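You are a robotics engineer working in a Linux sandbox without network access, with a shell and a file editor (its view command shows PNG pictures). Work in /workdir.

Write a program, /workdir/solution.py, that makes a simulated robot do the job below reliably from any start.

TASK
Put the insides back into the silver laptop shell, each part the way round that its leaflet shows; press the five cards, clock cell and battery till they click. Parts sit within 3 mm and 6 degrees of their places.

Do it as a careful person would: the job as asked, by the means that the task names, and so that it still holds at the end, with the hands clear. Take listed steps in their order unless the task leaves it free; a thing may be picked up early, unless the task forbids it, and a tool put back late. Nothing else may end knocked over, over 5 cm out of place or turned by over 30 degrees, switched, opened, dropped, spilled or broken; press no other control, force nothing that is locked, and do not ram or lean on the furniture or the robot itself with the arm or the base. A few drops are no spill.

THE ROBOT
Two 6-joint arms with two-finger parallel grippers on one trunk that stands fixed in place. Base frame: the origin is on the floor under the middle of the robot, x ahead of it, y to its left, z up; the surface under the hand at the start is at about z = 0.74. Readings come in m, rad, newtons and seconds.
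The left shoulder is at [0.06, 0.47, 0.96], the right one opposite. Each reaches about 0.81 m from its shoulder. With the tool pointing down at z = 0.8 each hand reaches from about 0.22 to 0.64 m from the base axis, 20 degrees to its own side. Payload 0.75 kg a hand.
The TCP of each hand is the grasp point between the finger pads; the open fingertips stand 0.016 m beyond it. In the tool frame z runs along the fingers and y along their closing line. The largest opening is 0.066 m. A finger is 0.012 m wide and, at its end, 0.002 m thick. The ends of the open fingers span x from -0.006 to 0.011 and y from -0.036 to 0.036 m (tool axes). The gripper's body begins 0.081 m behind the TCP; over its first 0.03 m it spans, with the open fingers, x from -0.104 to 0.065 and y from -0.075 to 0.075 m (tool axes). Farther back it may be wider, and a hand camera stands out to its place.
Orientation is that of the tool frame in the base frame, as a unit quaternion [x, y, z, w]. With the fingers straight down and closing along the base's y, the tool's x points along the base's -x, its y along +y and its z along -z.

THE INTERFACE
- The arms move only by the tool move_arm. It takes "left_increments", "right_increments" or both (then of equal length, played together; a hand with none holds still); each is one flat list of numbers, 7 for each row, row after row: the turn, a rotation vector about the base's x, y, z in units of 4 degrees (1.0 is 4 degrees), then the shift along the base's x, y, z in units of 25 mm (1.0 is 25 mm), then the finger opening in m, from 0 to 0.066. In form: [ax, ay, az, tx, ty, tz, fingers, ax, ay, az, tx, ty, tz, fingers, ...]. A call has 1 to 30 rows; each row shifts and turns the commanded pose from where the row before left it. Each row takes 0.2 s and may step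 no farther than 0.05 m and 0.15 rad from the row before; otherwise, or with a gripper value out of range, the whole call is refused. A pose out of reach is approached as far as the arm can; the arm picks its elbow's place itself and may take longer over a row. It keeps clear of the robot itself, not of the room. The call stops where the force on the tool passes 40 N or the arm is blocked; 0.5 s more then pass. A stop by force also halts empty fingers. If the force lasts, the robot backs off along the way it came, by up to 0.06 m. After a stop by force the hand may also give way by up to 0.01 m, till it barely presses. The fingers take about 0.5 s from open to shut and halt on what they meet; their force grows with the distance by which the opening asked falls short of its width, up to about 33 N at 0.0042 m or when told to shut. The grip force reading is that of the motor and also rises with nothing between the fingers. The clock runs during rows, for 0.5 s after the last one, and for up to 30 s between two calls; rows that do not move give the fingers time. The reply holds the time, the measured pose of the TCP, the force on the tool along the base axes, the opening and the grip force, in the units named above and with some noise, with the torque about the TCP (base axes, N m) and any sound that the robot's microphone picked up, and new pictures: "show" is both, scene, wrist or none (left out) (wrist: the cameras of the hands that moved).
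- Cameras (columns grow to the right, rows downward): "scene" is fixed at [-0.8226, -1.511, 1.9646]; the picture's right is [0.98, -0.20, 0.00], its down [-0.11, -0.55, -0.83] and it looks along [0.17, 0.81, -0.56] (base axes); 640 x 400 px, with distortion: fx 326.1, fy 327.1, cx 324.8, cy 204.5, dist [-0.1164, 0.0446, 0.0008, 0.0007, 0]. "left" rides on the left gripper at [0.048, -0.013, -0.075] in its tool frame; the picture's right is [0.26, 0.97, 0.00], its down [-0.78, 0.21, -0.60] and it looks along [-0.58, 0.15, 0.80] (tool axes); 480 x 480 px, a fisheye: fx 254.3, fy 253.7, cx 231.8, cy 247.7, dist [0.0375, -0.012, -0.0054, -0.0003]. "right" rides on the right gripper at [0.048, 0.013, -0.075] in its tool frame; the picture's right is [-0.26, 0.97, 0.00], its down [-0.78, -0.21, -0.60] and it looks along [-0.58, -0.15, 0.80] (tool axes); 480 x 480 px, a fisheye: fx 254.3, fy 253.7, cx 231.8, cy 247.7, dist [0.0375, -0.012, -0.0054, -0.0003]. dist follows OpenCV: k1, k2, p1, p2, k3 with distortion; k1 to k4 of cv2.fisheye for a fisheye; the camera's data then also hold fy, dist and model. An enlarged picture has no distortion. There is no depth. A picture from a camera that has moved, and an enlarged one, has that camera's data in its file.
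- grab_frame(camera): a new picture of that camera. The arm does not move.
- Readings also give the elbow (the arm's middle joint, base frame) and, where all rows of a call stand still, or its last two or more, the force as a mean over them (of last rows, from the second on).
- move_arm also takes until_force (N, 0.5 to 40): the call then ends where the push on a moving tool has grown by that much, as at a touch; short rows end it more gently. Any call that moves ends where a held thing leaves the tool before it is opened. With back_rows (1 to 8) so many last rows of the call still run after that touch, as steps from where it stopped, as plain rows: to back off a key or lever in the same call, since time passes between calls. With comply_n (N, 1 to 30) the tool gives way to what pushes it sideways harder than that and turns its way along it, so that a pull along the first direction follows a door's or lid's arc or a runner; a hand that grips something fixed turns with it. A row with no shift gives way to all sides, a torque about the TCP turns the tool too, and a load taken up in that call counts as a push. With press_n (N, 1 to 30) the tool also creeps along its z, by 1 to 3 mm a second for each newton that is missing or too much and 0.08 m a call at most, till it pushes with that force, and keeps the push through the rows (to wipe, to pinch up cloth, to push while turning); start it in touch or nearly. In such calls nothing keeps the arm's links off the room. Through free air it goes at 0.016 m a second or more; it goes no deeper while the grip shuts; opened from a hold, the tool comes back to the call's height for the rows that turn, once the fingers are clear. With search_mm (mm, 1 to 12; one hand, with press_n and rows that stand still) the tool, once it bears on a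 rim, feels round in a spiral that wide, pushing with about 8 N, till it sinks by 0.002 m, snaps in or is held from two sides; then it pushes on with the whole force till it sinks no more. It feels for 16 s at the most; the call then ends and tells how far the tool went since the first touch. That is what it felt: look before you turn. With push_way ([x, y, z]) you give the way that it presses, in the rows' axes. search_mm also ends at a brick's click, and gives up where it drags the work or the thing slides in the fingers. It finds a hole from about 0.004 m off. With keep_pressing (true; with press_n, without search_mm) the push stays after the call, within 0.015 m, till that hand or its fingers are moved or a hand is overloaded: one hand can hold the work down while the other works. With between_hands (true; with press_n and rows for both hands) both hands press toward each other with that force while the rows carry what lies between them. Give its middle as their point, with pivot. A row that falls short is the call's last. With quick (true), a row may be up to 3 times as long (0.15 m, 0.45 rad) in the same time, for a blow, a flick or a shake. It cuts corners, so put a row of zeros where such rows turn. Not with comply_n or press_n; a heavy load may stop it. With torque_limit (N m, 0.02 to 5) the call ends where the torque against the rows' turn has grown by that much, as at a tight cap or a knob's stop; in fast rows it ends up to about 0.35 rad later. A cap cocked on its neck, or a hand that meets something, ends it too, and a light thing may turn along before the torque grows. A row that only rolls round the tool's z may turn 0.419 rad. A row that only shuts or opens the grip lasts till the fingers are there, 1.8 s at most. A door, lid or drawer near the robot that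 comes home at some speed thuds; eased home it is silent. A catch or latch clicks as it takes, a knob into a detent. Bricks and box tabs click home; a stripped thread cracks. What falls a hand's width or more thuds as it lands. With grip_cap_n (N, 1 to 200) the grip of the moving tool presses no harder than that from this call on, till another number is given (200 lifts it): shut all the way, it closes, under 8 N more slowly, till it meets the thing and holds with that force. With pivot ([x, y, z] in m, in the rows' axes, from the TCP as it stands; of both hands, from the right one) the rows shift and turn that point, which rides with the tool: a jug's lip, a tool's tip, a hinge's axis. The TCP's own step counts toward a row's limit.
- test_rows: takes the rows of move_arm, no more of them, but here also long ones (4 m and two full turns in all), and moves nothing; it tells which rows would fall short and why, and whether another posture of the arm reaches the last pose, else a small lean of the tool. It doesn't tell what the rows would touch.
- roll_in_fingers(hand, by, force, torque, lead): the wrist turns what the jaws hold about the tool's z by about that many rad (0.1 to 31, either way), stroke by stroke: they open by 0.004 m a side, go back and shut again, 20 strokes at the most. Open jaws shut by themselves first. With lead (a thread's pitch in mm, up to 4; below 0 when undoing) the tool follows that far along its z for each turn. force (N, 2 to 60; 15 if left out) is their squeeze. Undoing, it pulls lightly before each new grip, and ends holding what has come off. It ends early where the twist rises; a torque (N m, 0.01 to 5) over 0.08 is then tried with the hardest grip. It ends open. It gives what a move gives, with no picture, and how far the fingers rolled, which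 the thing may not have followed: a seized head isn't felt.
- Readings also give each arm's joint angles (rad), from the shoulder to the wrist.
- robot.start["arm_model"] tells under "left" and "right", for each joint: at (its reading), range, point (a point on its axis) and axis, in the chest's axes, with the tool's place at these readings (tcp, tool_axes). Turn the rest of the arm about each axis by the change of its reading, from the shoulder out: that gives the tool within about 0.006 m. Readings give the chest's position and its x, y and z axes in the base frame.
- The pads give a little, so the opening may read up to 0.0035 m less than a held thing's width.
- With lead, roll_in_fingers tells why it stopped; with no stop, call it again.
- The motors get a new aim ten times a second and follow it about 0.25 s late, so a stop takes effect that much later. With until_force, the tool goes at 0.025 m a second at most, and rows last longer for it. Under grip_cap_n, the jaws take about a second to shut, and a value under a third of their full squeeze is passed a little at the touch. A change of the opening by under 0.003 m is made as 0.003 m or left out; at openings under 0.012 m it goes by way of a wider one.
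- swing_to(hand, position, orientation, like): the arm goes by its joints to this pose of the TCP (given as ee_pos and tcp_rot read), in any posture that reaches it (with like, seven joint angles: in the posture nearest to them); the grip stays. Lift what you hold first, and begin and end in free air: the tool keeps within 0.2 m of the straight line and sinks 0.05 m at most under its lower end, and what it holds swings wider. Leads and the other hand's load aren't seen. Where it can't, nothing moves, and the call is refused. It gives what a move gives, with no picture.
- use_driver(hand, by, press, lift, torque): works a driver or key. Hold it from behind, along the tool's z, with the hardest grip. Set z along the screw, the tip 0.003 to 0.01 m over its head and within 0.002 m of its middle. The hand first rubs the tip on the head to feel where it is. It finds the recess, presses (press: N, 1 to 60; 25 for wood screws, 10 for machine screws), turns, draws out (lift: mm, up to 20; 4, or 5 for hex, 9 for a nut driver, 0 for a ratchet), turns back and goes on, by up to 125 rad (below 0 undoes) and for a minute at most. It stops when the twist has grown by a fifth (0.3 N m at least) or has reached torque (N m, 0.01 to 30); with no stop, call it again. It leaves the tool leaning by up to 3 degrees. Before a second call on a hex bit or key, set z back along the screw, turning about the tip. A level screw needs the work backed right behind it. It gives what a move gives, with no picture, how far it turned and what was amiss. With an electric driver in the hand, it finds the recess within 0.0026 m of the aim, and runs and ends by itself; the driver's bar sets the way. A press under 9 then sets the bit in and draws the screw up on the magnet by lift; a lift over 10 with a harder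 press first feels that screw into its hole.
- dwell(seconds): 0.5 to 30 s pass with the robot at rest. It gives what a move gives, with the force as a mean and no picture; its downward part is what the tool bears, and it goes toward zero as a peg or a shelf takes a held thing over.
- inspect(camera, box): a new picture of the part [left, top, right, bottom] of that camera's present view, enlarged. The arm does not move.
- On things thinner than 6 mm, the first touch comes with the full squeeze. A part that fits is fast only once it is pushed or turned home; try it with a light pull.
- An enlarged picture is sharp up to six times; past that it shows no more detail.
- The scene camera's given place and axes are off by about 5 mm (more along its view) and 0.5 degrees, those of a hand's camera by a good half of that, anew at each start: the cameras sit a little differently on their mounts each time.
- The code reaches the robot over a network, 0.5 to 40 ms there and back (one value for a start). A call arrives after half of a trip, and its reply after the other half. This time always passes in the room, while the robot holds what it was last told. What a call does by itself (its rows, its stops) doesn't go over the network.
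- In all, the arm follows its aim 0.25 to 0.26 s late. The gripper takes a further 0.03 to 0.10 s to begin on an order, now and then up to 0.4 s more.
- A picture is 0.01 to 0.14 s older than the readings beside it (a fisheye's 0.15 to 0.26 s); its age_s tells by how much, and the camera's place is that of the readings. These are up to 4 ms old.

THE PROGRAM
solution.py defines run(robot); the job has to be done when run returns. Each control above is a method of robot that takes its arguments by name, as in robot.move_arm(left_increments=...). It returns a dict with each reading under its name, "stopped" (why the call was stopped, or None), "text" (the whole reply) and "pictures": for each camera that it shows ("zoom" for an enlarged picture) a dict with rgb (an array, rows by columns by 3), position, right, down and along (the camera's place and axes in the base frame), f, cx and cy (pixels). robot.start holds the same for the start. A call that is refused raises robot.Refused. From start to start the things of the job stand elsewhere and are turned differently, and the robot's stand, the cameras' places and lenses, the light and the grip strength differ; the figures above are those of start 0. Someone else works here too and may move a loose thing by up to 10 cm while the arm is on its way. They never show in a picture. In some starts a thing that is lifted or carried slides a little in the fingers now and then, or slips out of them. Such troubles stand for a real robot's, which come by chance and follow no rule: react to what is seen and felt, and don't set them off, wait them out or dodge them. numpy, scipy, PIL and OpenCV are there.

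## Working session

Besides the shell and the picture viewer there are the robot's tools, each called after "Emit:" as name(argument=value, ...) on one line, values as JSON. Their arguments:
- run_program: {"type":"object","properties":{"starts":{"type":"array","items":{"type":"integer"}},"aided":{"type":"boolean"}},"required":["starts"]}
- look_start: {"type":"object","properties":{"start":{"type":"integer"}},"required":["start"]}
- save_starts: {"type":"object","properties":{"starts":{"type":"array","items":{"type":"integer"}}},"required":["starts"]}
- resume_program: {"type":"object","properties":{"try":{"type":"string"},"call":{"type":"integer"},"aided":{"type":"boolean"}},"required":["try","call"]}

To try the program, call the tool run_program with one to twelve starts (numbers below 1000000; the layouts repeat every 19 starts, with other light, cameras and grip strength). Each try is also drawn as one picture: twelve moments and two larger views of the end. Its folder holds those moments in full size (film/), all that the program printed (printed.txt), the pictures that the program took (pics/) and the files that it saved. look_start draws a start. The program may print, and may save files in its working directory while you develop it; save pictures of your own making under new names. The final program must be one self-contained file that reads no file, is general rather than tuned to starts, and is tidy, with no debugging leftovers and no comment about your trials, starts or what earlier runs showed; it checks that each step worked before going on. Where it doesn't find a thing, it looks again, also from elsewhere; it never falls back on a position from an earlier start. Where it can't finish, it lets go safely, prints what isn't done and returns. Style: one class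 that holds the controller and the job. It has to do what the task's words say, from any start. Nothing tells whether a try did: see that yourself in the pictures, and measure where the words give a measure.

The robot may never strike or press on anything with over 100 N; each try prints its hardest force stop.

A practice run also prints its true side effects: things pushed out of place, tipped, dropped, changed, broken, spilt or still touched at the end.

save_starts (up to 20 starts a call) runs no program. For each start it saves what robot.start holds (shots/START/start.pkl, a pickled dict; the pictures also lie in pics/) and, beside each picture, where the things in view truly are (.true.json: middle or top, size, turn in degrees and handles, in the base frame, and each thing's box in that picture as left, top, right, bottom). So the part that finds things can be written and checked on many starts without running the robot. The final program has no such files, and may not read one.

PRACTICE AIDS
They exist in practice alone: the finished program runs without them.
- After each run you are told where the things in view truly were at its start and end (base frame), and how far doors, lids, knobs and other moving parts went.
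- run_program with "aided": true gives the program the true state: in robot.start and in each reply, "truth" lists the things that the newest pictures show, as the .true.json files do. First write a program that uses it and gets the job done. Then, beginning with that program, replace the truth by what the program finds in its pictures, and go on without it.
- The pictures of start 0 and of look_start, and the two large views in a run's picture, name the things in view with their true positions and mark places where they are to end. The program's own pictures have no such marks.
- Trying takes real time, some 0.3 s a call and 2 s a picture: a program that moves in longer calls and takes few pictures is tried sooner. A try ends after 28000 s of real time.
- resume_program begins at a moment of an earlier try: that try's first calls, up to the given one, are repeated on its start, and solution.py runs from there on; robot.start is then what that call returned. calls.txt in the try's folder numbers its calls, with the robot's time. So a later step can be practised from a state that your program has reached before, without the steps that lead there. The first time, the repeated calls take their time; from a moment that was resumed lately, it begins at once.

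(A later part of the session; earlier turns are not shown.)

```bash
cd /workdir; cat src/a_geom.py src/b_models.py
```

```text
from functools import cache
from itertools import pairwise, product
from types import SimpleNamespace

import cv2
import numpy as np
from numpy.lib.stride_tricks import sliding_window_view
from scipy.ndimage import gaussian_filter1d
from scipy.optimize import least_squares
from scipy.spatial.transform import Rotation

MM = 1e-3
DEG = np.pi / 180
UP = np.array([0., 0., 1.])


def turn(vector):
    return cv2.Rodrigues(np.asarray(vector, float))[0]


def turn_vector(matrix):
    return Rotation.from_matrix(matrix[:3, :3]).as_rotvec()


def pose(position=(0, 0, 0), rotation=None):
    matrix = np.eye(4)
    matrix[:3, 3] = position
    if rotation is not None:
        matrix[:3, :3] = rotation
    return matrix


def flat(x, y, z, yaw=0.):
    return pose((x, y, z), turn(UP * yaw))


def inverse(matrix):
    return pose(-matrix[:3, 3] @ matrix[:3, :3], matrix[:3, :3].T)


def apply(matrix, points):
    """Points moved by a pose, or by each of many poses."""
    origin = matrix[:3, 3] if matrix.ndim == 2 else matrix[..., None, :3, 3]
    return np.asarray(points) @ np.swapaxes(matrix[..., :3, :3], -1, -2) + origin


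def shifted(matrix, shift):
    return pose(matrix[:3, 3] + shift, matrix[:3, :3])


def nudged(matrix, step):
    """The pose moved by a shift and a turn about its own origin, both in the outer axes."""
    return pose(matrix[:3, 3] + step[:3], turn(step[3:]) @ matrix[:3, :3])


def difference(goal, start):
    return np.r_[goal[:3, 3] - start[:3, 3], turn_vector(goal[:3, :3] @ start[:3, :3].T)]


def yaw_of(matrix):
    return np.arctan2(matrix[1, 0] - matrix[0, 1], matrix[0, 0] + matrix[1, 1])


def wrap(angle):
    return (angle + np.pi) % (2 * np.pi) - np.pi


def norm(vector):
    return np.linalg.norm(vector, axis=-1)


def unit(vector):
    return vector / np.maximum(norm(vector), 1e-12)[..., None]


def tool_axes(heading, lean=0., roll=0.):
    """Tool rotation: fingers down, leaning toward `heading`, closing across it."""
    return turn(UP * heading) @ turn([0, -lean, 0]) @ turn([roll, 0, 0]) @ np.diag([-1., 1., -1.])


# Arm geometry. Joint angles are those of the right arm; the left arm's are mirrored on reading.
HANDS = ('left', 'right')
SHOULDER = {'left': np.array([.06, .47, .96]), 'right': np.array([.06, -.47, .96])}
MIRROR = {'left': np.array([-1, 1, 1, -1, 1, -1]), 'right': np.ones(6)}
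UPPER_ARM, CRANK, FOREARM, HAND = np.hypot(.3, .06), np.arctan2(.06, .3), .3, .1995
LOW = np.array([-1.9, -1.815, CRANK + .23, -2.5, .18, -3.054])
HIGH = np.array([1.9, 1.222, 3.107, 2.5, 2.199, 3.054])
FLANGE = np.array([[0., 0, 1], [0, 1, 0], [-1, 0, 0]])


def forward(hand, q):
    """Tool pose and Jacobian at the joint angles q."""
    waist = turn([0, 0, q[0]])
    elbow = SHOULDER[hand] + UPPER_ARM * waist @ [np.sin(q[1] + CRANK), 0, np.cos(q[1] + CRANK)]
    forearm = waist @ turn([0, q[1] + q[2] - np.pi / 2, 0])
    wrist = elbow + FOREARM * forearm[:, 0]
    palm = forearm @ turn([q[3], 0, 0]) @ turn([0, q[4], 0])
    tcp = wrist + HAND * palm[:, 0]
    axes = np.array([UP, waist[:, 1], waist[:, 1], forearm[:, 0], palm[:, 1], palm[:, 0]])
    points = np.array([SHOULDER[hand], SHOULDER[hand], elbow, wrist, wrist, wrist])
    jacobian = np.vstack([np.cross(axes, tcp - points).T, axes.T])
    return pose(tcp, palm @ turn([q[5], 0, 0]) @ FLANGE), jacobian


def backward(hand, tool, near=None):
    """Joint angles of one or many tool poses, with the wrist bent down (or as at `near`); NaN beyond reach."""
    x, y, z = np.moveaxis(tool[..., :3, 3] - HAND * tool[..., :3, 2] - SHOULDER[hand], -1, 0)
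    bend = (x * x + y * y + z * z - UPPER_ARM ** 2 - FOREARM ** 2) / (2 * UPPER_ARM * FOREARM)
    bend = np.arccos(np.where(np.abs(bend) <= 1, bend, np.nan))
    waist = np.arctan2(y, x)
    upper = np.arctan2(np.hypot(x, y), z) - np.arctan2(FOREARM * np.sin(bend), UPPER_ARM + FOREARM * np.cos(bend))
    along = np.stack([np.sin(upper + bend) * np.cos(waist), np.sin(upper + bend) * np.sin(waist), np.cos(upper + bend)], -1)
    across = np.stack([-np.sin(waist), np.cos(waist), 0 * waist], -1)
    rest = np.stack([along, across, np.cross(along, across)], -2) @ tool[..., :3, :3] @ FLANGE.T
    q = np.stack([waist, upper - CRANK, bend + CRANK, np.arctan2(rest[..., 1, 0], -rest[..., 2, 0]),
                  np.arccos(np.clip(rest[..., 0, 0], -1, 1)), np.arctan2(rest[..., 0, 1], rest[..., 0, 2])], -1)
    if near is not None and abs(wrap(q[3] - near[3])) > np.pi / 2 and q[4] + near[4] < .8:
        q[3:] = wrap(q[3] + np.pi), -q[4], wrap(q[5] + np.pi)
    return q


def leeway(q):
    """How far joint angles stay from their limits and from a stretched elbow or wrist; negative beyond."""
    return np.nan_to_num(np.minimum(q - LOW, HIGH - q).min(-1), nan=-1)


STIFFNESS = np.array([43., 265, 227, 78, 37, 10.4])


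def slack(hand, q):
    """Where the joints' aims lie from their angles: the sag, and half the width of the friction band."""
    tool, jacobian = forward(hand, q)
    lever = np.cross(tool[:3, 2], jacobian[3:].T)[:, 2]
    forearm = np.sin(q[1] + q[2])
    shoulder = 15 * np.sin(q[1] + CRANK) + 12 * forearm + 5 * lever[1]
    sag = -np.array([0, shoulder, 10 * forearm + 3 * lever[2], 0, 4 * lever[4], 0])
    return sag * 1e-3, np.array([3.8, 1.5 + .44 * abs(shoulder), 5, 1.5, 1, 4]) * 1e-3
# What the things look like: upright prisms, in mm, each in its own frame with z = 0 at its underside.
COLOURS = {
    'soot': (27, 27, 26), 'black': (58, 58, 57), 'grey': (127, 125, 123), 'silver': (159, 155, 148), 'steel': (162, 167, 169),
    'metal': (182, 181, 174), 'chrome': (211, 208, 203), 'white': (228, 227, 223), 'cream': (224, 220, 196),
    'brass': (160, 156, 132), 'gold': (175, 150, 85), 'yellow': (232, 193, 62), 'copper': (165, 101, 60), 'red': (152, 78, 75),
    'rose': (161, 71, 92), 'pink': (209, 154, 161), 'green': (68, 115, 76), 'blue': (70, 101, 142), 'mat': (82, 115, 142)}


def prism(points, low, high, colour):
    return [SimpleNamespace(outline=np.array(points, float) * MM, low=low * MM, high=high * MM, colour=colour)]


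def box(x, y, length, width, low, high, colour, radius=0):
    angles = (np.arange(4)[:, None] + ([.1, .5, .9] if radius else [.5])).ravel() * np.pi / 2
    rays = np.c_[np.cos(angles), np.sin(angles)]
    return prism((x, y) + np.sign(rays) * (length / 2 - radius, width / 2 - radius) + rays * radius, low, high, colour)


def oval(x, y, length, width, low, high, colour):
    angles = np.arange(24) * np.pi / 12
    return prism(np.c_[x + np.cos(angles) * length / 2, y + np.sin(angles) * width / 2], low, high, colour)


def disc(x, y, diameter, low, high, colour):
    return oval(x, y, diameter, diameter, low, high, colour)


def bar(start, end, width, low, high, colour):
    along = unit(np.subtract(end, start, dtype=float)) * width / 2
    across = np.array([-along[1], along[0]])
    return prism([start - across, end - across, end + across, start + across], low, high, colour)


def pocket(x, y, length, width, arm, thick, low, high, colour):
    """Four corner brackets round an opening."""
    return join(box(x + i * (length + thick - arm) / 2, y + j * (width + thick) / 2, arm + thick, thick, low, high, colour)
                + box(x + i * (length + thick) / 2, y + j * (width - arm) / 2, thick, arm, low, high, colour)
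                for i in SIDES for j in SIDES)


def join(groups):
    return [solid for group in groups for solid in group]


SIDES = (-1, 1)
SHAPES = {
    'shell': (
        box(0, 0, 370, 245, 1, 4, 'silver')
        + box(0, 121.3, 370, 2.4, 4, 15.5, 'steel') + box(-183.8, 0, 2.4, 245, 4, 15.5, 'steel')
        + box(-28, -121.3, 314, 2.4, 4, 15.5, 'steel') + box(165, -121.3, 40, 2.4, 4, 15.5, 'steel')
        + box(183.8, 94.7, 2.4, 55.6, 4, 15.5, 'steel')
        + join(disc(x, y, 8, 4, 7.8, 'black') + disc(x, y, 4.8, 7.8, 7.8, 'gold') for x, y in (
            (-88, 58.8), (-30, 31.8), (43, 58.8), (27, 21.8), (-40.1, -35.2), (27, -66.2), (-40.1, -88.2), (-88, -110.2)))
        + join(disc(x, y, 8, 4, 7.8, 'black') + disc(x, y, 3.4, 7.8, 13, 'gold') for x, y in ((-88, -8.2), (43, -110.2)))
        + join(disc(-105, y, 3.5, 4, 14.7, 'gold') for y in (54.8, 8.8))
        + join(box(i * 162.5, 96.1, 36.8, 38.6, 4, 9.8, 'black') + pocket(i * 122, 96, 25.2, 39.2, 6, 2.1, 4, 9.4, 'black')
               + join(disc(i * 151, 96.1 + j * 12, 3.3, 9.8, 15.5, 'gold') for j in SIDES) for i in SIDES)
        + pocket(0, 94.8, 205.4, 45.3, 10, 2.1, 4, 12.3, 'black') + box(50, 70.1, 25.3, 3.7, 4, 11.8, 'black')
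        + pocket(-143, -66.2, 71.2, 101.2, 10, 2.3, 4, 9.5, 'black') + box(-143, -12.5, 40, 5.8, 4, 10.8, 'black')
        + pocket(92, -92.1, 61.2, 43.2, 6, 2.2, 4, 8.3, 'black')
        + pocket(164, -92.1, 27.2, 43.2, 6, 2.2, 4, 8.3, 'black')
        + pocket(136.6, -108.2, 13.3, 17.3, 3.2, 2, 4, 8.7, 'black')
        + join(box(118.1, 1.9 + j * 64.8, 123.4, 2.3, 4, 11.2, 'black') + box(63, 1.9 + j * 64.8, 14, 2.3, 11.2, 17.5, 'black')
               + box(63, 1.9 + j * 62.5, 14, 7, 17.5, 19, 'metal') for j in SIDES)
        + box(54.2, 1.9, 4.4, 43.7, 4, 13.6, 'black')),
    'board': (
        box(0, -.1, 145, 183, 0, 1.8, 'blue') + box(0, 0, 26, 26, 1.8, 16, 'soot')
        + join(disc(x, y, 9.1, 1.8, 1.8, 'copper') + disc(x, y, 4.6, 1.8, 1.8, 'blue') for x, y in ((-65.5, 17.2), (65.5, -85)))
        + box(-35.5, 57.4, 42.2, 42.2, 1.8, 5.1, 'rose') + pocket(-35.5, 57.4, 36.2, 36.2, 5.2, 2.2, 5.1, 7.2, 'rose')
        + join(disc(-35.5, 57.4 + j * 27, 8, 1.8, 8.2, 'grey') + disc(-35.5, 57.4 + j * 27, 2.8, 8.2, 15, 'grey') for j in SIDES)
        + join(box(x, y, length - 5, width - 5, 1.8, 5.1, 'black') + pocket(x, y, length + .8, width + .8, 3.9, 2.3, 1.8, 7.9, 'cream')
               + box(x - length / 2 - 2.6, y, 4.4, width - 9, 1.8, 5.6, 'white') for x, y, length, width in (
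                   (6.7, 57.4, 22, 42), (49.8, 47.5, 30, 68), (49.8, -40.8, 30, 68), (-41.5, -16.8, 30, 27), (-41.5, -63, 26, 22)))
        + disc(2.7, -63, 25.3, 1.8, 4.5, 'cream') + box(2.7, -63, 3.8, 11.8, 4.5, 4.5, 'gold')
        + join(disc(2.7 + i * 8.3, -63 + j * 8.3, 2.4, 4.5, 7.5, 'cream') for i in SIDES for j in SIDES)
        + join(box(x, y, 6.8, 6.8, 1.8, 5.1, 'grey') for x, y in ((-65.5, 63.5), (-65.5, 51.5), (-65.5, 39.5), (-47.5, 17.3)))),
    'chip': (
        box(0, 0, 34.8, 34.8, 0, 1.4, 'green') + box(0, 0, 12.5, 11, 1.4, 1.6, 'grey') + box(-1, 14, 16, 5, 1.4, 1.4, 'black')
        + box(-4, -15.2, 3, 3, 1.4, 1.4, 'white') + prism([(-16.7, 16.7), (-16.7, 14.2), (-14.2, 16.7)], 1.4, 1.4, 'gold')),
    'memory': (
        box(0, 0, 30, 68, 0, 1.4, 'green') + box(-13.3, 0, 3, 63, 1.4, 1.4, 'gold')
        + join(box(3, j * y, 13.8, 12, 1.4, 2.8, 'black') for y in (8, 24) for j in SIDES) + box(4, 0, 9.1, 34.2, 2.8, 2.8, 'white')),
    'storage': (
        box(0, 0, 22, 42, 0, 1.4, 'black') + box(-9.3, 0, 3, 37, 1.4, 1.4, 'gold')
        + box(2, 0, 14, 36, 1.4, 3, 'black') + box(2, 0, 10.1, 33.1, 3, 3, 'white')),
    'modem': (
        box(0, 0, 26, 22, 0, 1.4, 'red') + box(-11.3, 0, 3, 17, 1.4, 1.4, 'gold')
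        + box(2, 0, 18, 16, 1.4, 3, 'black') + box(2, 0, 14.1, 13.2, 3, 3, 'white')),
    'radio': (
        box(0, 0, 30, 27, 0, 1.4, 'green') + box(-13.3, 0, 3, 22, 1.4, 1.4, 'gold') + box(2, 0, 21.8, 20.8, 1.4, 3, 'chrome')),
    'cell': disc(0, 0, 20, 0, 3.2, 'metal'),
    'blower': (
        box(0, 0, 60, 60, 0, 10, 'black', 5) + disc(-2, 0, 17.3, 10, 10, 'white') + box(-27, 0, 5, 50.4, 10, 10, 'yellow')),
    'reader': (
        box(0, 0, 60, 42, 0, 1.4, 'green') + box(0, -4, 53.8, 32.8, 1.4, 8, 'chrome') + box(12, 16.8, 22, 4.8, 1.4, 4.4, 'cream')
        + join(box(x, -4, 4.8, 13.8, 8, 8, 'black') for x in (-16, 0, 16))),
    'port': (
        box(0, 0, 26, 42, 0, 1.4, 'green') + box(-9, 0, 4, 16, 1.4, 4.2, 'cream')
        + join(box(5, j * 10, 15, 14, 1.4, 8, 'chrome') for j in SIDES)),
    'jack': box(0, 0, 12, 16, 0, 14.4, 'yellow', 1) + box(0, -5, 9, 3.9, 15, 15, 'black'),
    'speaker': box(0, 0, 24, 38, 0, 11.4, 'black', 3.3) + box(0, 0, 9.5, 19.5, 12.3, 12.3, 'chrome', 4.7),
    'hinge': (
        box(0, 0, 34, 38, 0, 2, 'brass', 3) + join(disc(-10, j * 12, 5, 2, 2, 'black') for j in SIDES)
        + box(11.5, 0, 6, 12, 8, 51, 'steel')),
    'caddy': (
        box(0, 0, 70, 100, 0, 9, 'black') + box(0, -2, 69, 95.2, 9.4, 9.4, 'chrome') + box(0, 48, 36, 3.2, 9, 9, 'gold')
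        + disc(0, 31, 15.7, 9.4, 9.4, 'grey') + disc(0, 31, 12.8, 9.4, 9.4, 'chrome') + box(0, -12, 56, 58, 9.4, 9.4, 'white')),
    'drive': (
        box(-1.3, 0, 126, 125.5, 0, 13, 'steel') + box(63, 0, 2.8, 128, 0, 13.5, 'black')
        + box(-3.4, 0, 62, 46, 13, 13, 'white')),
    'battery': (
        box(0, 0, 204, 44, 0, 16.6, 'black', 3.7) + box(-22, 0, 80, 28.3, 18, 18, 'white') + box(51, -17.8, 26, 5, 18, 18, 'yellow')),
    'pipe': (
        box(-59, -1, 15, 60, 0, 11.5, 'copper') + box(56, 0, 28, 28, 7.5, 10.5, 'copper') + box(56, 0, 13.7, 66, 10.5, 11.8, 'steel')
        + join(disc(56, j * 27, 4.4, 11.8, 11.8, 'black') for j in SIDES)
        + join(bar(start, end, 7.7, 11.5, 14.2, 'copper') for start, end in pairwise(
            ((-59, -30.4), (-59, 20.8), (-51, 28), (-.6, 28), (9.1, 21.3), (23.1, 4.1), (34, 0), (69, 0))))),
}
FINGER = MM * np.array([(6, 0, 0), (-6, 0, 0), (6, 2, 0), (-6, 2, 0), (-13, 0, -80), (-13, 25, -80),
                        (26, 2.5, -62), (26, 17, -62), (30, 2.5, -80), (30, 25, -80)])


def fingers(tip, gap, margin=0.):
    """The corners of both fingers."""
    grown = (FINGER[:, None] + margin * np.array([(1, 1, 1), (1, -1, 1), (-1, -1, 1), (-1, 1, 1)])).reshape(-1, 3)
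    return [apply(tip, (grown + (0, gap / 2, 0)) * (1, side, 1)) for side in SIDES]


def finger_skin():
    """Points on the surface of one finger, close together at its end."""
    rings = []
    for depth in (0, 2, 5, 9, 14, 20, 28, 38, 50, 62, 80):
        across, thick = np.linspace(-6 - .09 * depth, 6 + .33 * depth, 7), 2 + .29 * depth
        rings += [(x, y, -depth) for x in across for y in (0, thick)] + [(x, thick / 2, -depth) for x in across[[0, -1]]]
    return MM * np.array(rings)


SKIN = finger_skin()
BODY = MM * np.array([(x, y, z) for x in np.linspace(-104, 65, 7) for y in np.linspace(-75, 75, 5) for z in (-97, -127)])


def gripper(gap):
    return np.vstack([(SKIN + (0, gap / 2, 0)) * (1, side, 1) for side in SIDES] + [BODY])


def clearance(points, things, most=.012):
    """The least distance, up to `most`, from each set of points to the things."""
    flat_points = points.reshape(-1, 3)
    least = np.full(len(flat_points), most)
    for thing in things:
        hull = apply(thing.pose, corners(thing.solids))
        near = np.flatnonzero(np.all((flat_points < hull.max(0) + most) & (flat_points > hull.min(0) - (most, most, 1)), 1))
        local = apply(inverse(thing.pose), flat_points[near])
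        for solid in thing.solids if len(near) else []:
            close = np.all((local[:, :2] > solid.outline.min(0) - most) & (local[:, :2] < solid.outline.max(0) + most), 1)
            close &= local[:, 2] < solid.high + most
            normals = unit(np.roll(solid.outline, -1, 0) - solid.outline) @ [[0, -1], [1, 0]]
            aside = (local[close, :2] @ normals.T - (solid.outline * normals).sum(1)).max(1)
            least[near[close]] = np.minimum(least[near[close]], np.maximum(aside, local[close, 2] - solid.high))
    return least.reshape(points.shape[:-1]).min(-1)


# The leaflet's steps: each part, what it sits on, and its place there (x, y, z in mm, turn in degrees).
STEPS = (
    ('blower', 'shell', -128, 31.8, 4, 0), ('jack', 'shell', 136.6, -108.2, 4, 0), ('board', 'shell', -22.5, -25.3, 7.8, 0),
    ('chip', 'board', -35.5, 57.4, 5.6, 0), ('pipe', 'board', -91.5, 57.4, -1, 0),
    ('memory', 'board', 49.8, 47.5, 5.1, 0), ('memory', 'board', 49.8, -40.8, 5.1, 0), ('cell', 'board', 2.7, -63, 4.5, 0),
    ('modem', 'board', -41.5, -63, 5.1, 0), ('radio', 'board', -41.5, -16.8, 5.1, 0), ('storage', 'board', 6.7, 57.4, 5.1, 0),
    ('port', 'shell', 164, -92.1, 4, 0), ('reader', 'shell', 92, -92.1, 4, 0),
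    ('caddy', 'shell', -143, -66.2, 4, 0), ('drive', 'shell', 120.7, 1.9, 4, 0),
    ('speaker', 'shell', -122, 96, 4, 0), ('speaker', 'shell', 122, 96, 4, 0), ('battery', 'shell', 0, 94.8, 4, 0),
    ('hinge', 'shell', -161, 96.1, 9.8, 180), ('hinge', 'shell', 161, 96.1, 9.8, 0))
CARDS = ('memory', 'storage', 'modem', 'radio')
THIN = (*CARDS, 'chip', 'cell')
CLICKING = (*CARDS, 'cell', 'battery')
EQUAL_TURNS = {'speaker': (0, 180), 'cell': range(0, 360, 15)}
PEDESTAL = .0135

# Where to pinch each part: x, y, the closing line's direction, the width there, the fingertips' height, and a cost.
PINCHES = {
    'blower': [(0, y, 0, 60, 3, abs(y) / 20) for y in (-10, 0, 10)] + [(x, 0, 90, 60, 3, abs(x) / 20) for x in (-10, 0, 10)],
    'jack': [(0, 0, 0, 12, 6.5, 0), (0, 0, 90, 16, 6.5, .2)],
    'board': [(0, 0, 0, 26, 5, 0), (0, 0, 90, 26, 5, 0)],
    'chip': [(0, 0, 0, 34.8, -.5, 0), (0, 0, 90, 34.8, -.5, .2)],
    'pipe': [(-20, 28, 90, 7.7, 9.5, .2), (-10, 28, 90, 7.7, 9.5, 0), (16, 12.7, 39, 7.7, 9.5, .3)],
    'memory': [(0, y, 0, 30, -.7, abs(y) / 20) for y in (-12, 0, 12)],
    'storage': [(0, 0, 0, 22, -.7, .6), (0, 0, 90, 42, -.7, 0)],
    'modem': [(0, 0, 0, 26, -.7, .6), (0, 0, 90, 22, -.7, 0)],
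    'radio': [(0, 0, 0, 30, -.7, .6), (0, 0, 90, 27, -.7, 0)],
    'cell': [(0, 0, direction, 20, .3, 0) for direction in range(0, 180, 30)],
    'port': [(5, 0, 90, 34, 2.5, 0), (5, -12, 0, 15, 2.5, .5), (5, 12, 0, 15, 2.5, .5)],
    'reader': [(0, -4, 0, 53.8, 2.5, .2), (-8, -4, 90, 32.8, 2.5, 0)],
    'speaker': [(0, 0, 0, 24, 4, 0), (0, 0, 90, 38, 6, .1), (0, 0, 0, 24, 6, .2)],
    'battery': [(x, 0, 90, 44, z, abs(x) / 20 + (z < 7)) for x in (-80, -60, -40, -20, 0, 20, 40, 60, 80) for z in (2, 7)],
    'hinge': [(11.5, 0, 0, 6, 25, 0), (11.5, 0, 90, 12, 25, .2)],
}

# The squeeze in N, the height of what guides a part into its place, and how far above its place it may be let go.
HANDLING = {kind: SimpleNamespace(squeeze=squeeze, rim=rim * MM, drop=drop * MM) for kinds, squeeze, rim, drop in (
    (CARDS, 6, 2.8, 1.6), (['chip'], 6, 1.8, 1.2), (['cell'], 6, 3, 0), (['blower'], 20, 10.7, 0), (['board'], 200, 5.2, 0),
    (['pipe'], 20, 6, 0), (['jack', 'port', 'reader'], 15, 4.7, 0), (['speaker', 'hinge'], 15, 5.7, 0),
    (['battery'], 200, 8.3, 5), (['caddy', 'drive'], 200, 7, 0)) for kind in kinds}


def footprint(solids, spacing=.008):
    """Points all over the underside of a shape's hull."""
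    hull = cv2.convexHull(np.float32(corners(solids)[:, :2]))
    rim = [np.linspace(a, b, int(norm(b - a) / spacing * 2) + 1, endpoint=False) for a, b in pairwise([*hull[:, 0], hull[0, 0]])]
    inner = [(x, y) for x in np.arange(-.12, .12, spacing) for y in np.arange(-.12, .12, spacing)
             if cv2.pointPolygonTest(hull, (x, y), False) > 0]
    return np.pad(np.vstack([*rim, inner]), ((0, 0), (0, 1)))


def ways(kind, tips, widths, costs):
    """Grips in a part's own frame: fingertip poses, widths, costs and the points of the just opened gripper."""
    points = [apply(tip, gripper(width + 3 * MM)) + UP * HANDLING[kind].drop for tip, width in zip(tips, widths)]
    return SimpleNamespace(tips=np.array(tips), widths=np.array(widths), costs=np.array(costs), points=np.array(points))


@cache
def grips(kind, askew=(0,)):
    """All ways to pinch a part, with the closing line square to its sides or turned from that by some degrees."""
    found = []
    pad = MM * np.array([(x, 0, -depth) for x in np.linspace(-6, 6, 25) for depth in np.arange(0, 12, .5)])
    for (x, y, direction, width, height, cost), skew, side, lean in product(PINCHES[kind], askew, SIDES, range(-42, 55, 6)):
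        top = max(solid.high for solid in SHAPES[kind] if cv2.pointPolygonTest(np.float32(solid.outline), (x * MM, y * MM), True) > -.004)
        axes = tool_axes((direction + skew + 90 * side) * DEG, lean * DEG)
        points = pad @ axes.T
        z = height * MM - points[:, 2].min()
        middle = points[points[:, 2] + z < top].mean(0)
        width = width / np.cos(skew * DEG) + 14 * abs(np.tan(skew * DEG))
        found.append((pose((x * MM - middle[0], y * MM - middle[1], z), axes), width * MM, cost + (lean / 50) ** 2 + abs(skew) / 10))
    room = clearance(ways(kind, *zip(*found)).points, [SimpleNamespace(solids=SHAPES[kind], pose=np.eye(4))])
    return ways(kind, *zip(*(way for way, free in zip(found, room) if free > .3 * MM and way[1] < .062)))
```

```bash
cd /workdir; cat src/c_vision.py
```

```text
# Seeing. A view is an undistorted picture with its camera's pose; its fourth channel tells what is not hidden.

def project(view, points):
    local = apply(inverse(view.camera), points)
    return local[..., :2] / np.maximum(local[..., 2:], 1e-4) * view.focal + view.centre


def sample(image, pixels):
    pixels = np.clip(pixels, -9, 9999).astype(np.float32)
    return cv2.remap(image, pixels[..., 0], pixels[..., 1], cv2.INTER_LINEAR)


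def tones(rgb):
    return np.log(np.asarray(rgb, np.float32) + 14)


def level(solid, z):
    return np.c_[solid.outline, np.full(len(solid.outline), z)]


def corners(solids):
    return np.vstack([level(solid, z) for solid in solids for z in (solid.low, solid.high)])


def camera_pose(picture):
    return pose(picture['position'], np.transpose([picture['right'], picture['down'], picture['along']]))


def daylight(image, before):
    """How far the tones of the mat lie from its own colour; `before` where too little of it shows."""
    red, green, blue = np.moveaxis(image[::3, ::3, :3], 2, 0)
    mat = (blue - red > .25) & (green - red > .12) & (green > 4.3)
    return np.median(image[::3, ::3, :3][mat], 0) - tones(COLOURS['mat']) if mat.mean() > .15 else before


def make_view(picture, camera, light):
    image = np.dstack([tones(picture['rgb']), np.ones(picture['rgb'].shape[:2], np.float32)])
    return SimpleNamespace(image=image, camera=camera, focal=picture['f'], centre=np.array([picture['cx'], picture['cy']]),
                           light=daylight(image, light))


def hide(view, bodies):
    """The view with convex bodies, given by their corners, marked as hiding what lies behind them."""
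    mask = np.ones(view.image.shape[:2], np.uint8)
    for body in bodies:
        outline = np.clip(project(view, body), -2e4, 2e4).astype(np.int32)
        cv2.fillConvexPoly(mask, cv2.convexHull(outline), 0)
    image = view.image.copy()
    image[..., 3] *= mask
    return SimpleNamespace(**{**vars(view), 'image': image})


def cast(eye, points):
    """Where the rays from the eye through the points meet the plane z = 0."""
    return eye[:2] + (points[..., :2] - eye[:2]) * eye[2] / np.maximum(eye[2] - points[..., 2:], 1e-3)


def paint(solids, eye, origin, size, step):
    """The face seen at each cell of the plane z = 0: 2 i + 1 on top of solid i, 2 i + 2 on its side, else 0."""
    faces = np.zeros(np.ceil(size[::-1] / step).astype(int) + 1, np.int16)
    levels = sorted({z for solid in solids for z in (solid.low, solid.high)})

    def fill(points, face):
        outline = np.rint((cast(eye, points) - origin) / step * 8).astype(np.int32)
        cv2.fillConvexPoly(faces, cv2.convexHull(outline), face, shift=3)

    for below, above in zip(levels[:1] + levels, levels):
        for index, solid in enumerate(solids):
            if solid.low <= below < above <= solid.high:
                fill(np.vstack([level(solid, below), level(solid, above)]), 2 * index + 2)
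        for index, solid in enumerate(solids):
            if solid.high == above:
                fill(level(solid, above), 2 * index + 1)
    return faces


def edges(solids):
    """Start, end and solid of all level edges, and whether each is an upper one."""
    rings = [(index, level(solid, z), z == solid.high) for index, solid in enumerate(solids) for z in dict.fromkeys((solid.high, solid.low))]
    return (np.vstack([ring for _, ring, _ in rings]), np.vstack([np.roll(ring, -1, 0) for _, ring, _ in rings]),
            np.concatenate([[index] * len(ring) for index, ring, _ in rings]),
            np.concatenate([[upper] * len(ring) for _, ring, upper in rings]))


PROFILE = 4


def match_edges(solids, place, view, step, reach):
    """For points on the visible edges: how well the picture agrees at each shift across the edge, in steps."""
    start, end, owner, upper = edges(solids)
    length = norm(end - start)
    ends = np.cumsum(length)
    at = np.arange(step, ends[-1], np.clip(ends[-1] / 1200, 2 * step, 7 * step))
    edge = np.searchsorted(ends, at)
    share = 1 - (ends[edge] - at) / length[edge]
    points = start[edge] + (end - start)[edge] * share[:, None]
    normals = np.cross(unit(end - start), UP)[edge]
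    eye = apply(inverse(place), view.camera[:3, 3])
    keep = sample(view.image[..., 3], project(view, apply(place, points))[None])[0] > .99
    keep &= (upper[edge] | (((eye - points) * normals).sum(1) > 0)) & (norm(eye - points) < 2.5 * (eye[2] - points[:, 2]))
    if keep.sum() < 8:
        return None
    edge, share, points, normals = edge[keep], share[keep], points[keep], normals[keep]
    spots = cast(eye, points)
    origin = spots.min(0) - (PROFILE + 3) * step
    faces = paint(solids, eye, origin, np.ptp(spots, axis=0) + (2 * PROFILE + 6) * step, step / 3)
    fine = np.arange(-3 * PROFILE - 3, 3 * PROFILE + 4)
    cells = np.rint((spots - origin)[:, None] * 3 / step + fine[:, None] * normals[:, None, :2]).astype(int)
    faces = faces[cells[..., 1], cells[..., 0]]
    keep = (faces[:, 3 * PROFILE + 1] - 1) // 2 == owner[edge]
    if keep.sum() < 8:
        return None
    edge, share, points, normals, spots, faces = (values[keep] for values in (edge, share, points, normals, spots, faces))

    pixel = np.median(norm(eye - points)) / view.focal
    image = cv2.GaussianBlur(view.image, (0, 0), max(.5, .7 * step / pixel))
    shifts = np.arange(-reach - PROFILE, reach + PROFILE + 1)
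    line = np.c_[spots, np.zeros(len(spots))][:, None] + shifts[:, None] * normals[:, None] * step
    real = np.mean([sample(image, project(view, apply(place, line + np.cross(normals, UP)[:, None] * step * side)))
                    for side in (-1, 0, 1)], 0)
    palette = tones([(0, 0, 0)] + [np.multiply(COLOURS[solid.colour], shade) for solid in solids for shade in (1, .45)])
    drawn = palette[faces]
    tops = faces[:, 3:-3:3] % 2 == 1
    drawn += np.median((real[:, reach:-reach, :3] - drawn[:, 3:-3:3])[tops], 0) if tops.any() else 0
    drawn[faces == 0] = np.broadcast_to(real[:, -3:, :3].mean(1)[:, None], drawn.shape)[faces == 0]
    drawn = gaussian_filter1d(drawn, 2.6, axis=1)[:, 3:-3:3]

    taper = np.hanning(2 * PROFILE + 2)[1:-1]
    expected = np.diff(drawn, axis=1)
    found = sliding_window_view(np.diff(real[..., :3], axis=1), 2 * PROFILE, axis=1)
    contrast = np.einsum('ntc,ntc,t->n', expected, expected, taper)[:, None]
    energy = np.einsum('nkct,nkct,t->nk', found, found, taper)
    scores = np.einsum('ntc,nkct,t->nk', expected, found, taper) / np.sqrt((contrast + 1e-6) * (energy + .03 * contrast + 4e-4))
    clear = sliding_window_view(real[..., 3], 2 * PROFILE + 1, axis=1)[..., 1:-1].min(2) > .95
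    keep = clear[:, reach] & (contrast[:, 0] > .012)
    depth = eye[2] - points[:, 2:]
    pull = (normals + UP * ((points - eye) * normals).sum(1)[:, None] / depth) * eye[2] / depth / step
    return SimpleNamespace(scores=(scores * clear)[keep], rows=np.c_[pull, np.cross(points, pull)][keep], owner=owner[edge][keep],
                           edge=edge[keep], share=share[keep], points=points[keep]) if keep.sum() >= 8 else None


def pick_peaks(scores, expected, spread):
    """The best shift near the expected one in each row of scores, and its score."""
    reach, rows = scores.shape[1] // 2, np.arange(len(scores))
    before, middle, after = scores[:, :-2], scores[:, 1:-1], scores[:, 2:]
    shifts = np.arange(1 - reach, reach) + np.clip((after - before) / np.maximum(4 * middle - 2 * before - 2 * after, 1e-6), -.5, .5)
    peaks = np.where((middle >= before) & (middle > after), np.maximum(middle, 0), 0)
    best = np.argmax(peaks ** 3 / (1 + ((shifts - expected[:, None]) / spread) ** 2), 1)
    return shifts[rows, best], peaks[rows, best]


def best_slide(scores, rows, doubt):
    """The shift and turn in the plane, out of a lattice of them, that brings the most edges into agreement."""
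    reach = scores.shape[1] // 2
    span = np.minimum(reach / np.maximum(np.percentile(np.abs(rows), 90, axis=0), 1e-9), 2.5 * doubt)
    lattice = np.mgrid[-1:1:13j, -1:1:13j, 0:1, 0:1, 0:1, -1:1:9j].reshape(6, -1).T * span
    shifts = np.clip(np.rint(lattice @ rows.T).astype(int), -reach - 1, reach + 1)
    gains = np.pad(np.maximum(scores, 0) ** 3, ((0, 0), (1, 1)))
    return lattice[np.argmax(gains[np.arange(len(rows)), shifts + reach + 1].sum(1) - np.square(lattice / doubt).sum(1) / 2)]


def fit(solids, guess, views, doubt, error=4 * MM):
    """Fits a shape's pose to its edges in the views. `doubt` is the guess's spread along and about its own axes."""
    finest = max(.2 * MM, min(1.25 * apply(inverse(guess), view.camera[:3, 3])[2] / view.focal for view in views))
    coarsest = max(error / 8, finest)
    steps = np.geomspace(coarsest, finest, int(np.log(coarsest / finest) / np.log(2.2) + 1.9))
    place, prior = guess, np.diag(1 / np.square(doubt))
    for stage, step in enumerate([coarsest, *steps[1:], finest]):
        matches = [match for view in views for match in [match_edges(solids, place, view, step, 6 if stage else 10)] if match]
        if not matches:
            return SimpleNamespace(pose=guess, quality=0, count=0, information=np.zeros((6, 6)))
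        scores, rows, owner = (np.concatenate([getattr(match, key) for match in matches]) for key in ('scores', 'rows', 'owner'))
        back = difference(inverse(place) @ guess, np.eye(4))
        change = np.zeros(6) if stage else best_slide(scores, rows, np.array(doubt))
        for spread in (3, 3, 2, 2, 1.5, 1, .8, .8):
            shifts, peaks = pick_peaks(scores, rows @ change, spread)
            weights = np.clip(2 * peaks - .7, 0, 1) / (1 + ((shifts - rows @ change) / spread) ** 2) ** 2 / (2 + len(rows) / 100)
            information = rows.T * weights @ rows
            change = np.linalg.solve(information + prior, rows.T * weights @ shifts + prior @ back)
        place = place @ nudged(np.eye(4), change)
    agrees = (peaks > .55) & (np.abs(shifts - rows @ change) < 1.8)
    weights = 1 / np.sqrt(np.bincount(owner)[owner] + 4)
    return SimpleNamespace(pose=place, quality=agrees @ weights / weights.sum(), count=agrees.sum(), information=information)


SHINY = ('silver', 'steel', 'metal', 'chrome', 'brass', 'black', 'soot')
HUES = np.float32([[1 / 3, 1, 0], [1 / 3, -1, -1], [1 / 3, 0, 1]])


def survey(view, centre, half, step):
    """The view on a level square round a point: how much each cell is like each colour, the light taken from the mat."""
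    line = np.arange(-half, half, step)
    image = cv2.GaussianBlur(view.image, (0, 0), max(.3, .4 * step * view.focal / norm(view.camera[:3, 3] - centre)))
    image = sample(image, project(view, centre + np.dstack([*np.meshgrid(line, line), np.zeros((len(line), len(line)))])))
    seen = image[..., 3] > .99
    features = (image[..., :3] - view.light) @ HUES
    likeness = {}
    for name, colour in COLOURS.items():
        hue = tones(colour) @ HUES
        apart = (features - hue) / np.float32([.3 if name in SHINY else .22, *(.06 + .12 * norm(hue[1:])) * np.array([1, 1.3])])
        likeness[name] = seen / (1 + np.square(apart).sum(2) / 5) ** 2
    likeness[''] = np.maximum(likeness['mat'], likeness['pink'])
    return SimpleNamespace(likeness=likeness, seen=seen, origin=centre - (half, half, 0), step=step)


@cache
def stencils(kind, step):
    """For each turn of a shape and each of its colours: plus where the colour should be, minus round about."""
    solids = SHAPES[kind]
    radius = norm(corners(solids)[:, :2]).max()
    cells = 2 * int(radius / step + 4.5) + 1
    middle = (4 * cells - 1) / 2
    faces = paint(solids, UP * 99, np.full(2, -middle * step / 4), np.full(2, cells * step), step / 4)[:4 * cells, :4 * cells]
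    names = np.array([''] + [solid.colour for solid in solids for _ in SIDES])[faces]
    around = cv2.dilate(np.uint8(faces > 0), np.ones((25, 25))) > 0
    areas = {name: around & (names == name) for name in sorted(set(names.flat)) if (names == name).sum() > 16 * 14}
    shares = np.sqrt([area.sum() for area in areas.values()])
    weights = np.dstack([area / area.sum() - .7 * (around & ~area) / (around & ~area).sum() for area in areas.values()])
    weights = 16 * weights.astype(np.float32)
    yaws = np.linspace(0, 360, 4 * int(radius / step * .7 + 1), endpoint=False) if kind != 'cell' else [0.]
    turned = [cv2.warpAffine(weights, cv2.getRotationMatrix2D((middle, middle), -yaw, 1), weights.shape[:2]) for yaw in yaws]
    turned = [cv2.split(cv2.resize(stencil, (cells, cells), interpolation=cv2.INTER_AREA)) for stencil in turned]
    return list(areas), shares / shares.sum(), np.radians(yaws), turned


def search(kind, plan, count=2):
    """The places in a survey that look most like a kind of thing, as (score, x, y, yaw)."""
    radius = norm(corners(SHAPES[kind])[:, :2]).max()
    shrink = max(1, int(np.sqrt(radius * .7 * MM) / 2.2 / plan.step + .5))
    step = plan.step * shrink
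    names, shares, yaws, turned = stencils(kind, round(step, 5))
    size = len(plan.likeness['']) // shrink
    layers = [np.pad(cv2.resize(plan.likeness[name][:size * shrink, :size * shrink], (size, size), interpolation=cv2.INTER_AREA),
                     len(turned[0][0]) // 2) for name in names]
    scores = np.array([sum(share * np.log(.08 + np.maximum(cv2.matchTemplate(layer, stencil, cv2.TM_CCORR), 0))
                           for layer, stencil, share in zip(layers, stencil_set, shares)) for stencil_set in turned])
    best, found = np.exp(scores.max(0)), []
    for _ in range(count):
        row, column = np.unravel_index(best.argmax(), best.shape)
        found.append((best[row, column], *(plan.origin[:2] + np.array([column, row]) * step + (step - plan.step) / 2),
                      yaws[scores[:, row, column].argmax()]))
        cv2.circle(best, (int(column), int(row)), int(radius / step * .7), -1, -1)
    return found
```

```bash
cd /workdir; cat src/m_motion.py src/n_look.py
```

```text
WIDEST = .066
TABLE = .74
TIP = pose((0, 0, .016))
LANDMARKS = MM * np.array([(-115, 80, 8), (110, 85, 8), (-115, -25, 8), (135, -90, 8), (55, -80, 8), (45, 45, 8), (-80, -95, 8)])
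POSTURES = (0, 5), (0, -20), (0, 42), (70, 18), (140, -8), (-70, 30), (-140, -8), (0, 30), (35, 42)
ERROR_SPREAD = np.r_[np.tile([.02, .01, .01, .04, .04, .04, .003, .003, .003, .006, .006, .006], 2), .1, .1, .001, .0002, .0002, .2]
SWEEP = (.29, .13), (.48, .11), (.67, .11), (.67, .32), (.48, .32), (.29, .32), (.29, .53), (.48, .53), (.67, .53)
PARKED = {hand: pose((.3, SHOULDER[hand][1], .93), tool_axes(0)) for hand in HANDS}


class Setback(Exception):
    """A step that did not work out."""


class LaptopAssembler:
    def __init__(self, robot):
        self.robot = robot
        self.reading = robot.start
        self.offsets = {hand: np.zeros(6) for hand in HANDS}
        self.mount = {hand: np.eye(4) for hand in HANDS}
        self.lens = {hand: inverse(forward(hand, self.joints(hand))[0] @ TIP) @ camera_pose(robot.start['pictures'][hand])
                     for hand in HANDS}
        self.optics = {hand: (picture['f'], (picture['cx'], picture['cy'])) for hand, picture in robot.start['pictures'].items()}
        self.table = TABLE
        self.shell = SimpleNamespace(kind='shell', solids=SHAPES['shell'], pose=None)
        self.parts = []
        for kind, base, x, y, z, yaw in STEPS:
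            base = next(thing for thing in (self.shell, *self.parts) if thing.kind == base)
            self.parts.append(SimpleNamespace(kind=kind, solids=SHAPES[kind], pose=None, base=base, clicked=False,
                                              home=flat(x * MM, y * MM, z * MM, yaw * DEG)))
        self.clutter = []
        self.mat = None
        self.held = {hand: None for hand in HANDS}
        self.light = {hand: 0 for hand in HANDS}
        self.blur = {hand: 5 * MM for hand in HANDS}
        self.opening = {hand: WIDEST for hand in HANDS}
        self.aim = {hand: self.joints(hand) + slack(hand, self.joints(hand))[0] for hand in HANDS}

    # Moving. All poses are those of the point between the fingertips.

    def joints(self, hand):
        rough = np.array(self.reading[hand + '_joint angles'])[[0, 1, 3, 4, 5, 6]] * MIRROR[hand]
        tool = pose(self.reading[hand + '_ee_pos'], Rotation.from_quat(self.reading[hand + '_tcp_rot']).as_matrix())
        fine = backward(hand, tool, rough)
        return fine if np.abs(fine - rough).max() < .03 else rough

    def tip(self, hand):
        return forward(hand, self.joints(hand) + self.offsets[hand])[0] @ TIP

    def solve(self, hand, tip, near=None):
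        return backward(hand, tip @ inverse(TIP), near) - self.offsets[hand]

    def force(self, hand):
        return np.array(self.reading[hand + '_ft_force'])

    def line(self, hand, goals, pace, start=None, near=None):
        """Joint angles along straight lines through the goals, one set for each row."""
        start, path = (self.tip(hand), [self.joints(hand)]) if start is None else (start, [near])
        for goal in goals:
            step = difference(goal, start)
            count = int(max(norm(step[:3]) / pace, norm(step[3:]) / min(.11, 10 * pace))) + 1
            for share in np.arange(1, count + 1) / count:
                path.append(self.solve(hand, nudged(start, step * share), path[-1]))
                if np.isnan(path[-1]).any():
                    raise Setback('out of reach')
            start = goal
        return path[1:]

    def play(self, hand, path, push=None, opening=None, wait=0, free=True, **options):
        """Follows joint angles, aiming ahead by the joints' sag and friction and by the force to push with."""
        if opening is not None:
            self.opening[hand] = float(np.clip(opening, 0, WIDEST))
        start = before = self.joints(hand)
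        sense, aims = np.zeros(6), []
        for q, force in zip(path, np.broadcast_to(np.zeros(3) if push is None else push, (len(path), 3))):
            sense = np.clip(sense + (q - before) / .0007, -1, 1)
            sag, band = slack(hand, q)
            aims.append(q + sag + band * sense + force @ forward(hand, q)[1][:3] / STIFFNESS)
            before = q
        stopped = self.send(hand, aims + [aims[-1] if aims else self.aim[hand]] * wait, options)
        q = self.joints(hand)
        sag, band = slack(hand, q)
        if free and not stopped:
            slid = (q - start) * sense > .0015
            lead = self.aim[hand] - q - sag
            self.aim[hand] = self.aim[hand] + .7 * (np.where(slid, band * sense, np.clip(lead, -band, band)) - lead)
        return stopped

    def send(self, hand, aims, options):
        rows, before = [], forward(hand, self.aim[hand])[0]
        for aim in aims:
            after = forward(hand, aim)[0]
            step = difference(after, before)
            count = int(max(norm(step[:3]) / .048, norm(step[3:]) / .145)) + 1
            rows += [[*step[3:] / count / (4 * DEG), *step[:3] / count / .025, self.opening[hand]]] * count
            before = after
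        for first in range(0, len(rows), 30):
            increments = [float(value) for row in rows[first:first + 30] for value in row]
            self.reading = self.robot.move_arm(**{hand + '_increments': increments}, **options)
            if self.reading['stopped']:
                self.aim[hand] = self.joints(hand)
                return self.reading['stopped']
        self.aim[hand] = aims[-1]

    def move(self, hand, *goals, pace=.02, **options):
        return self.play(hand, self.line(hand, goals, pace), **options)

    def settle(self, hand, goal, within=.5 * MM, tries=4, **options):
        for _ in range(tries):
            self.move(hand, goal, pace=.004, **options)
            miss = difference(goal, self.tip(hand))
            if max(norm(miss[:3]), norm(miss[3:]) * .05) < within:
                break

    def allowed(self, hand, tips, margin=.02):
        """Whether the arm reaches poses with its gripper clear of the table and of the robot's own stand."""
        body = apply(tips, BODY[[0, 8, 60, 68, 1, 9, 61, 69]])
        return ((body[..., 2].min(-1) > self.table + .028) & (tips[..., 0, 3] > .175)
                & np.all((body[..., 0] > .16) | (body[..., 2] > .93), -1) & (leeway(self.solve(hand, tips)) > margin))

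    def raised(self, hand, tip, height):
        """A pose with the hand and its load above a height, drawn in as far as the arm's reach needs."""
        hold = self.held[hand]
        lowest = np.vstack([*fingers(tip, self.opening[hand]), *([apply(tip @ hold.place, corners(hold.part.solids))] if hold else [])])
        inward = unit((SHOULDER[hand] - tip[:3, 3]) * (1, 1, 0))
        for back in np.arange(0, .15, .005):
            goal = shifted(tip, UP * max(0, height - lowest[:, 2].min()) + inward * back)
            if leeway(self.solve(hand, goal)) > -.01:
                return goal
        return tip

    def arc(self, hand, start, goal, first, height):
        """Joint angles along a straight line above a height, with the wrist turning the way that its joints allow."""
        last = self.solve(hand, goal)
        if np.isnan(last).any():
            raise Setback('out of reach')
        count = int(max(norm(goal[:3, 3] - start[:3, 3]) / .035, np.abs(last - first).max() / .12)) + 1
        path = []
        for share in np.arange(1, count + 1) / count:
            q = first + share * (last - first)
            axes = forward(hand, q + self.offsets[hand])[0][:3, :3]
            straight = self.solve(hand, self.raised(hand, pose(start[:3, 3] + share * (goal - start)[:3, 3], axes), height), q)
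            path.append(straight if leeway(straight) > -.01 else q)
        return path

    def travel(self, hand, goal, **options):
        """Takes a hand to a pose, above everything on the table and with the other hand out of the way."""
        other = HANDS[hand == 'left']
        if norm(self.tip(other)[:2, 3] - goal[:2, 3]) < .36 and norm(self.tip(other)[:3, 3] - PARKED[other][:3, 3]) > .05:
            self.travel(other, PARKED[other])
        start = self.tip(hand)
        step = difference(goal, start)
        if norm(step[:2]) < .012 and norm(step[3:]) < .15:
            return self.move(hand, goal, **options)
        height = self.table + .075
        if self.held[hand]:
            route = np.linspace(start[:2, 3], goal[:2, 3], 20)
            reach = .12 + norm(corners(self.held[hand].part.solids)).max()
            if all(thing.kind != 'hinge' or norm(route - thing.pose[:2, 3]).min() > reach for thing in self.things()):
                height = self.table + .042
        first, last = (self.raised(hand, tip, height) for tip in (start, goal))
        path = self.line(hand, [first], .015) if first[2, 3] > start[2, 3] else []
        path += self.arc(hand, first, last, path[-1] if path else self.joints(hand), height)
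        path += self.line(hand, [goal], .015, last, path[-1]) if last[2, 3] > goal[2, 3] else []
        if self.play(hand, path, **options):
            raise Setback('the %s arm was stopped on its way' % hand)

    # Looking.

    def snapshot(self, hand, point, size):
        """An enlarged view round a point from where the hand is now."""
        (focal, centre), tip = self.optics[hand], self.tip(hand)
        ray = apply(inverse(tip @ self.mount[hand] @ self.lens[hand]), point)
        half = np.clip(focal * np.arctan(size / 2 / norm(ray)), 45, 200)
        middle = centre + unit(ray[:2]) * focal * np.arctan2(norm(ray[:2]), ray[2])
        middle = np.clip(middle, half, 480 - half)
        picture = self.robot.inspect(camera=hand, box=[int(edge) for edge in (*(middle - half), *(middle + half))])['pictures']['zoom']
        joints = self.joints(hand)
        given = inverse(forward(hand, joints)[0] @ TIP) @ camera_pose(picture)
        view = make_view(picture, tip @ self.mount[hand] @ given, self.light[hand])
        view.hand, view.joints, view.given, view.point, self.light[hand] = hand, joints, given, point, view.light
        return hide(view, fingers(tip, self.reading[hand + '_finger_gap'], self.blur[hand]))

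    def look(self, point, size, hands=HANDS, distance=.12, wish=None, tilt=.15):
        """Moves a hand's camera over a point and takes a view. `wish` is a heading, from straight out, and a lean."""
        options = []
        for hand in hands:
            outward = np.arctan2(*(point - SHOULDER[hand])[1::-1])
            wished = tool_axes(outward + wish[0] * DEG, wish[1] * DEG) if wish else None
            for heading in outward + np.radians([0, 35, -35, 70, -70, 105, -105, 140, -140]):
                for lean in np.radians([-20, -8, 5, 18, 30, 42]):
                    axes = tool_axes(heading, lean)
                    ray = axes @ (-np.sin(tilt), 0, np.cos(tilt))
                    tip = point - axes @ self.lens[hand][:3, 3] - ray * max(distance, size * .9)
                    tip = pose(tip + ray / ray[2] * max(0, self.table + .058 - tip[2]), axes)
                    if self.allowed(hand, tip, .05):
                        travel = norm(self.solve(hand, tip) - self.joints(hand))
                        options.append((norm(turn_vector(axes @ wished.T)) if wish else np.arccos(-ray[2]) + .1 * travel, hand, tip))
        if not options:
            raise Setback('no place to look from')
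        _, hand, tip = min(options, key=lambda option: option[0])
        self.travel(hand, tip, wait=1, opening=WIDEST)
        return self.snapshot(hand, point, size)

    def find_shell(self, hand):
        """A first view of the whole shell, and the shell's pose in it."""
        for x, y in ((.39, .04), (.45, -.1), (.45, .18), (.3, 0)):
            point = np.array([x, y, self.table + .006])
            view = self.look(point, .42, [hand], tilt=.1)
            fits = [fit(SHAPES['shell'], flat(x, y, self.table, yaw + half), [view], [.02] * 3 + [.06] * 3, .025)
                    for _, x, y, yaw in search('shell', survey(view, point, .33, .003), 3) for half in (0, np.pi)]
            best = max(fits, key=lambda found: found.quality * found.count)
            if best.quality > .65 and best.count > 120:
                return view, best
        raise Setback('the shell was not found')

    def calibrate(self):
        """Finds the shell, the joints' offsets and the cameras' mounts from views of the shell in many postures."""
        sightings, errors = [], np.zeros(30)
        for hand in HANDS:
            sightings.append(self.find_shell(hand))
            origin = self.shell.pose if hand != HANDS[0] else flat(*sightings[0][1].pose[:2, 3], TABLE, yaw_of(sightings[0][1].pose))
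            errors = self.adjust(sightings, errors * (np.arange(30) < 24), origin)
            marks = apply(self.shell.pose, LANDMARKS)
            marks = marks[np.argsort(norm(marks - SHOULDER[hand]))]
            for mark, wish in zip(marks[[1, 0, 2, 3, 0, 1, 0, 4, 2]], POSTURES):
                view = self.look(mark, .16, [hand], wish=wish)
                found = fit(SHAPES['shell'], self.shell.pose, [view], [.005] * 3 + [.02] * 3, 3 * self.blur[hand])
                if found.quality > .65 and found.count > 80:
                    sightings.append((view, found))
                    errors = self.adjust(sightings, errors, origin)
                    self.blur[hand] = max(1.5 * MM, .75 * self.blur[hand])
            if self.blur[hand] > 1.5 * MM:
                raise Setback('the %s arm could not be calibrated' % hand)

    def adjust(self, sightings, errors, origin):
        """Solves for both arms' joint offsets and camera mounts and for the shell's shift from `origin`."""
        measured = []
        for view, found in sightings:
            camera = inverse(found.pose) @ view.camera
            focus = pose(camera[:3, 3] - camera[:3, 2] * camera[2, 3] / camera[2, 2])
            lever = np.eye(6)
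            lever[:3, 3:] = np.cross(focus[:3, 3], np.eye(3))
            spread = lever @ np.linalg.inv(found.information + np.eye(6)) @ lever.T + np.diag([.3 * MM] * 3 + [.0015] * 3) ** 2
            measured.append((view, inverse(camera) @ focus, inverse(focus), np.linalg.inv(np.linalg.cholesky(spread))))

        def unpack(values, hand):
            first, place = 12 * HANDS.index(hand), pose(self.lens[hand][:3, 3])
            return values[first:first + 6], nudged(place, values[first + 6:first + 12]) @ inverse(place)

        def misses(values):
            arms, shell = {hand: unpack(values, hand) for hand in HANDS}, inverse(nudged(origin, values[24:]))
            return np.concatenate([values / ERROR_SPREAD] + [
                weight @ difference(back @ shell @ forward(view.hand, view.joints + arms[view.hand][0])[0] @ TIP
                                    @ arms[view.hand][1] @ view.given @ focus, np.eye(4))
                for view, focus, back, weight in measured])

        errors = least_squares(misses, errors, loss='soft_l1', f_scale=2, x_scale=.001, ftol=1e-4).x
        for hand in HANDS:
            self.offsets[hand], self.mount[hand] = unpack(errors, hand)
        self.shell.pose = nudged(origin, errors[24:])
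        self.table = self.shell.pose[2, 3]
        return errors
```

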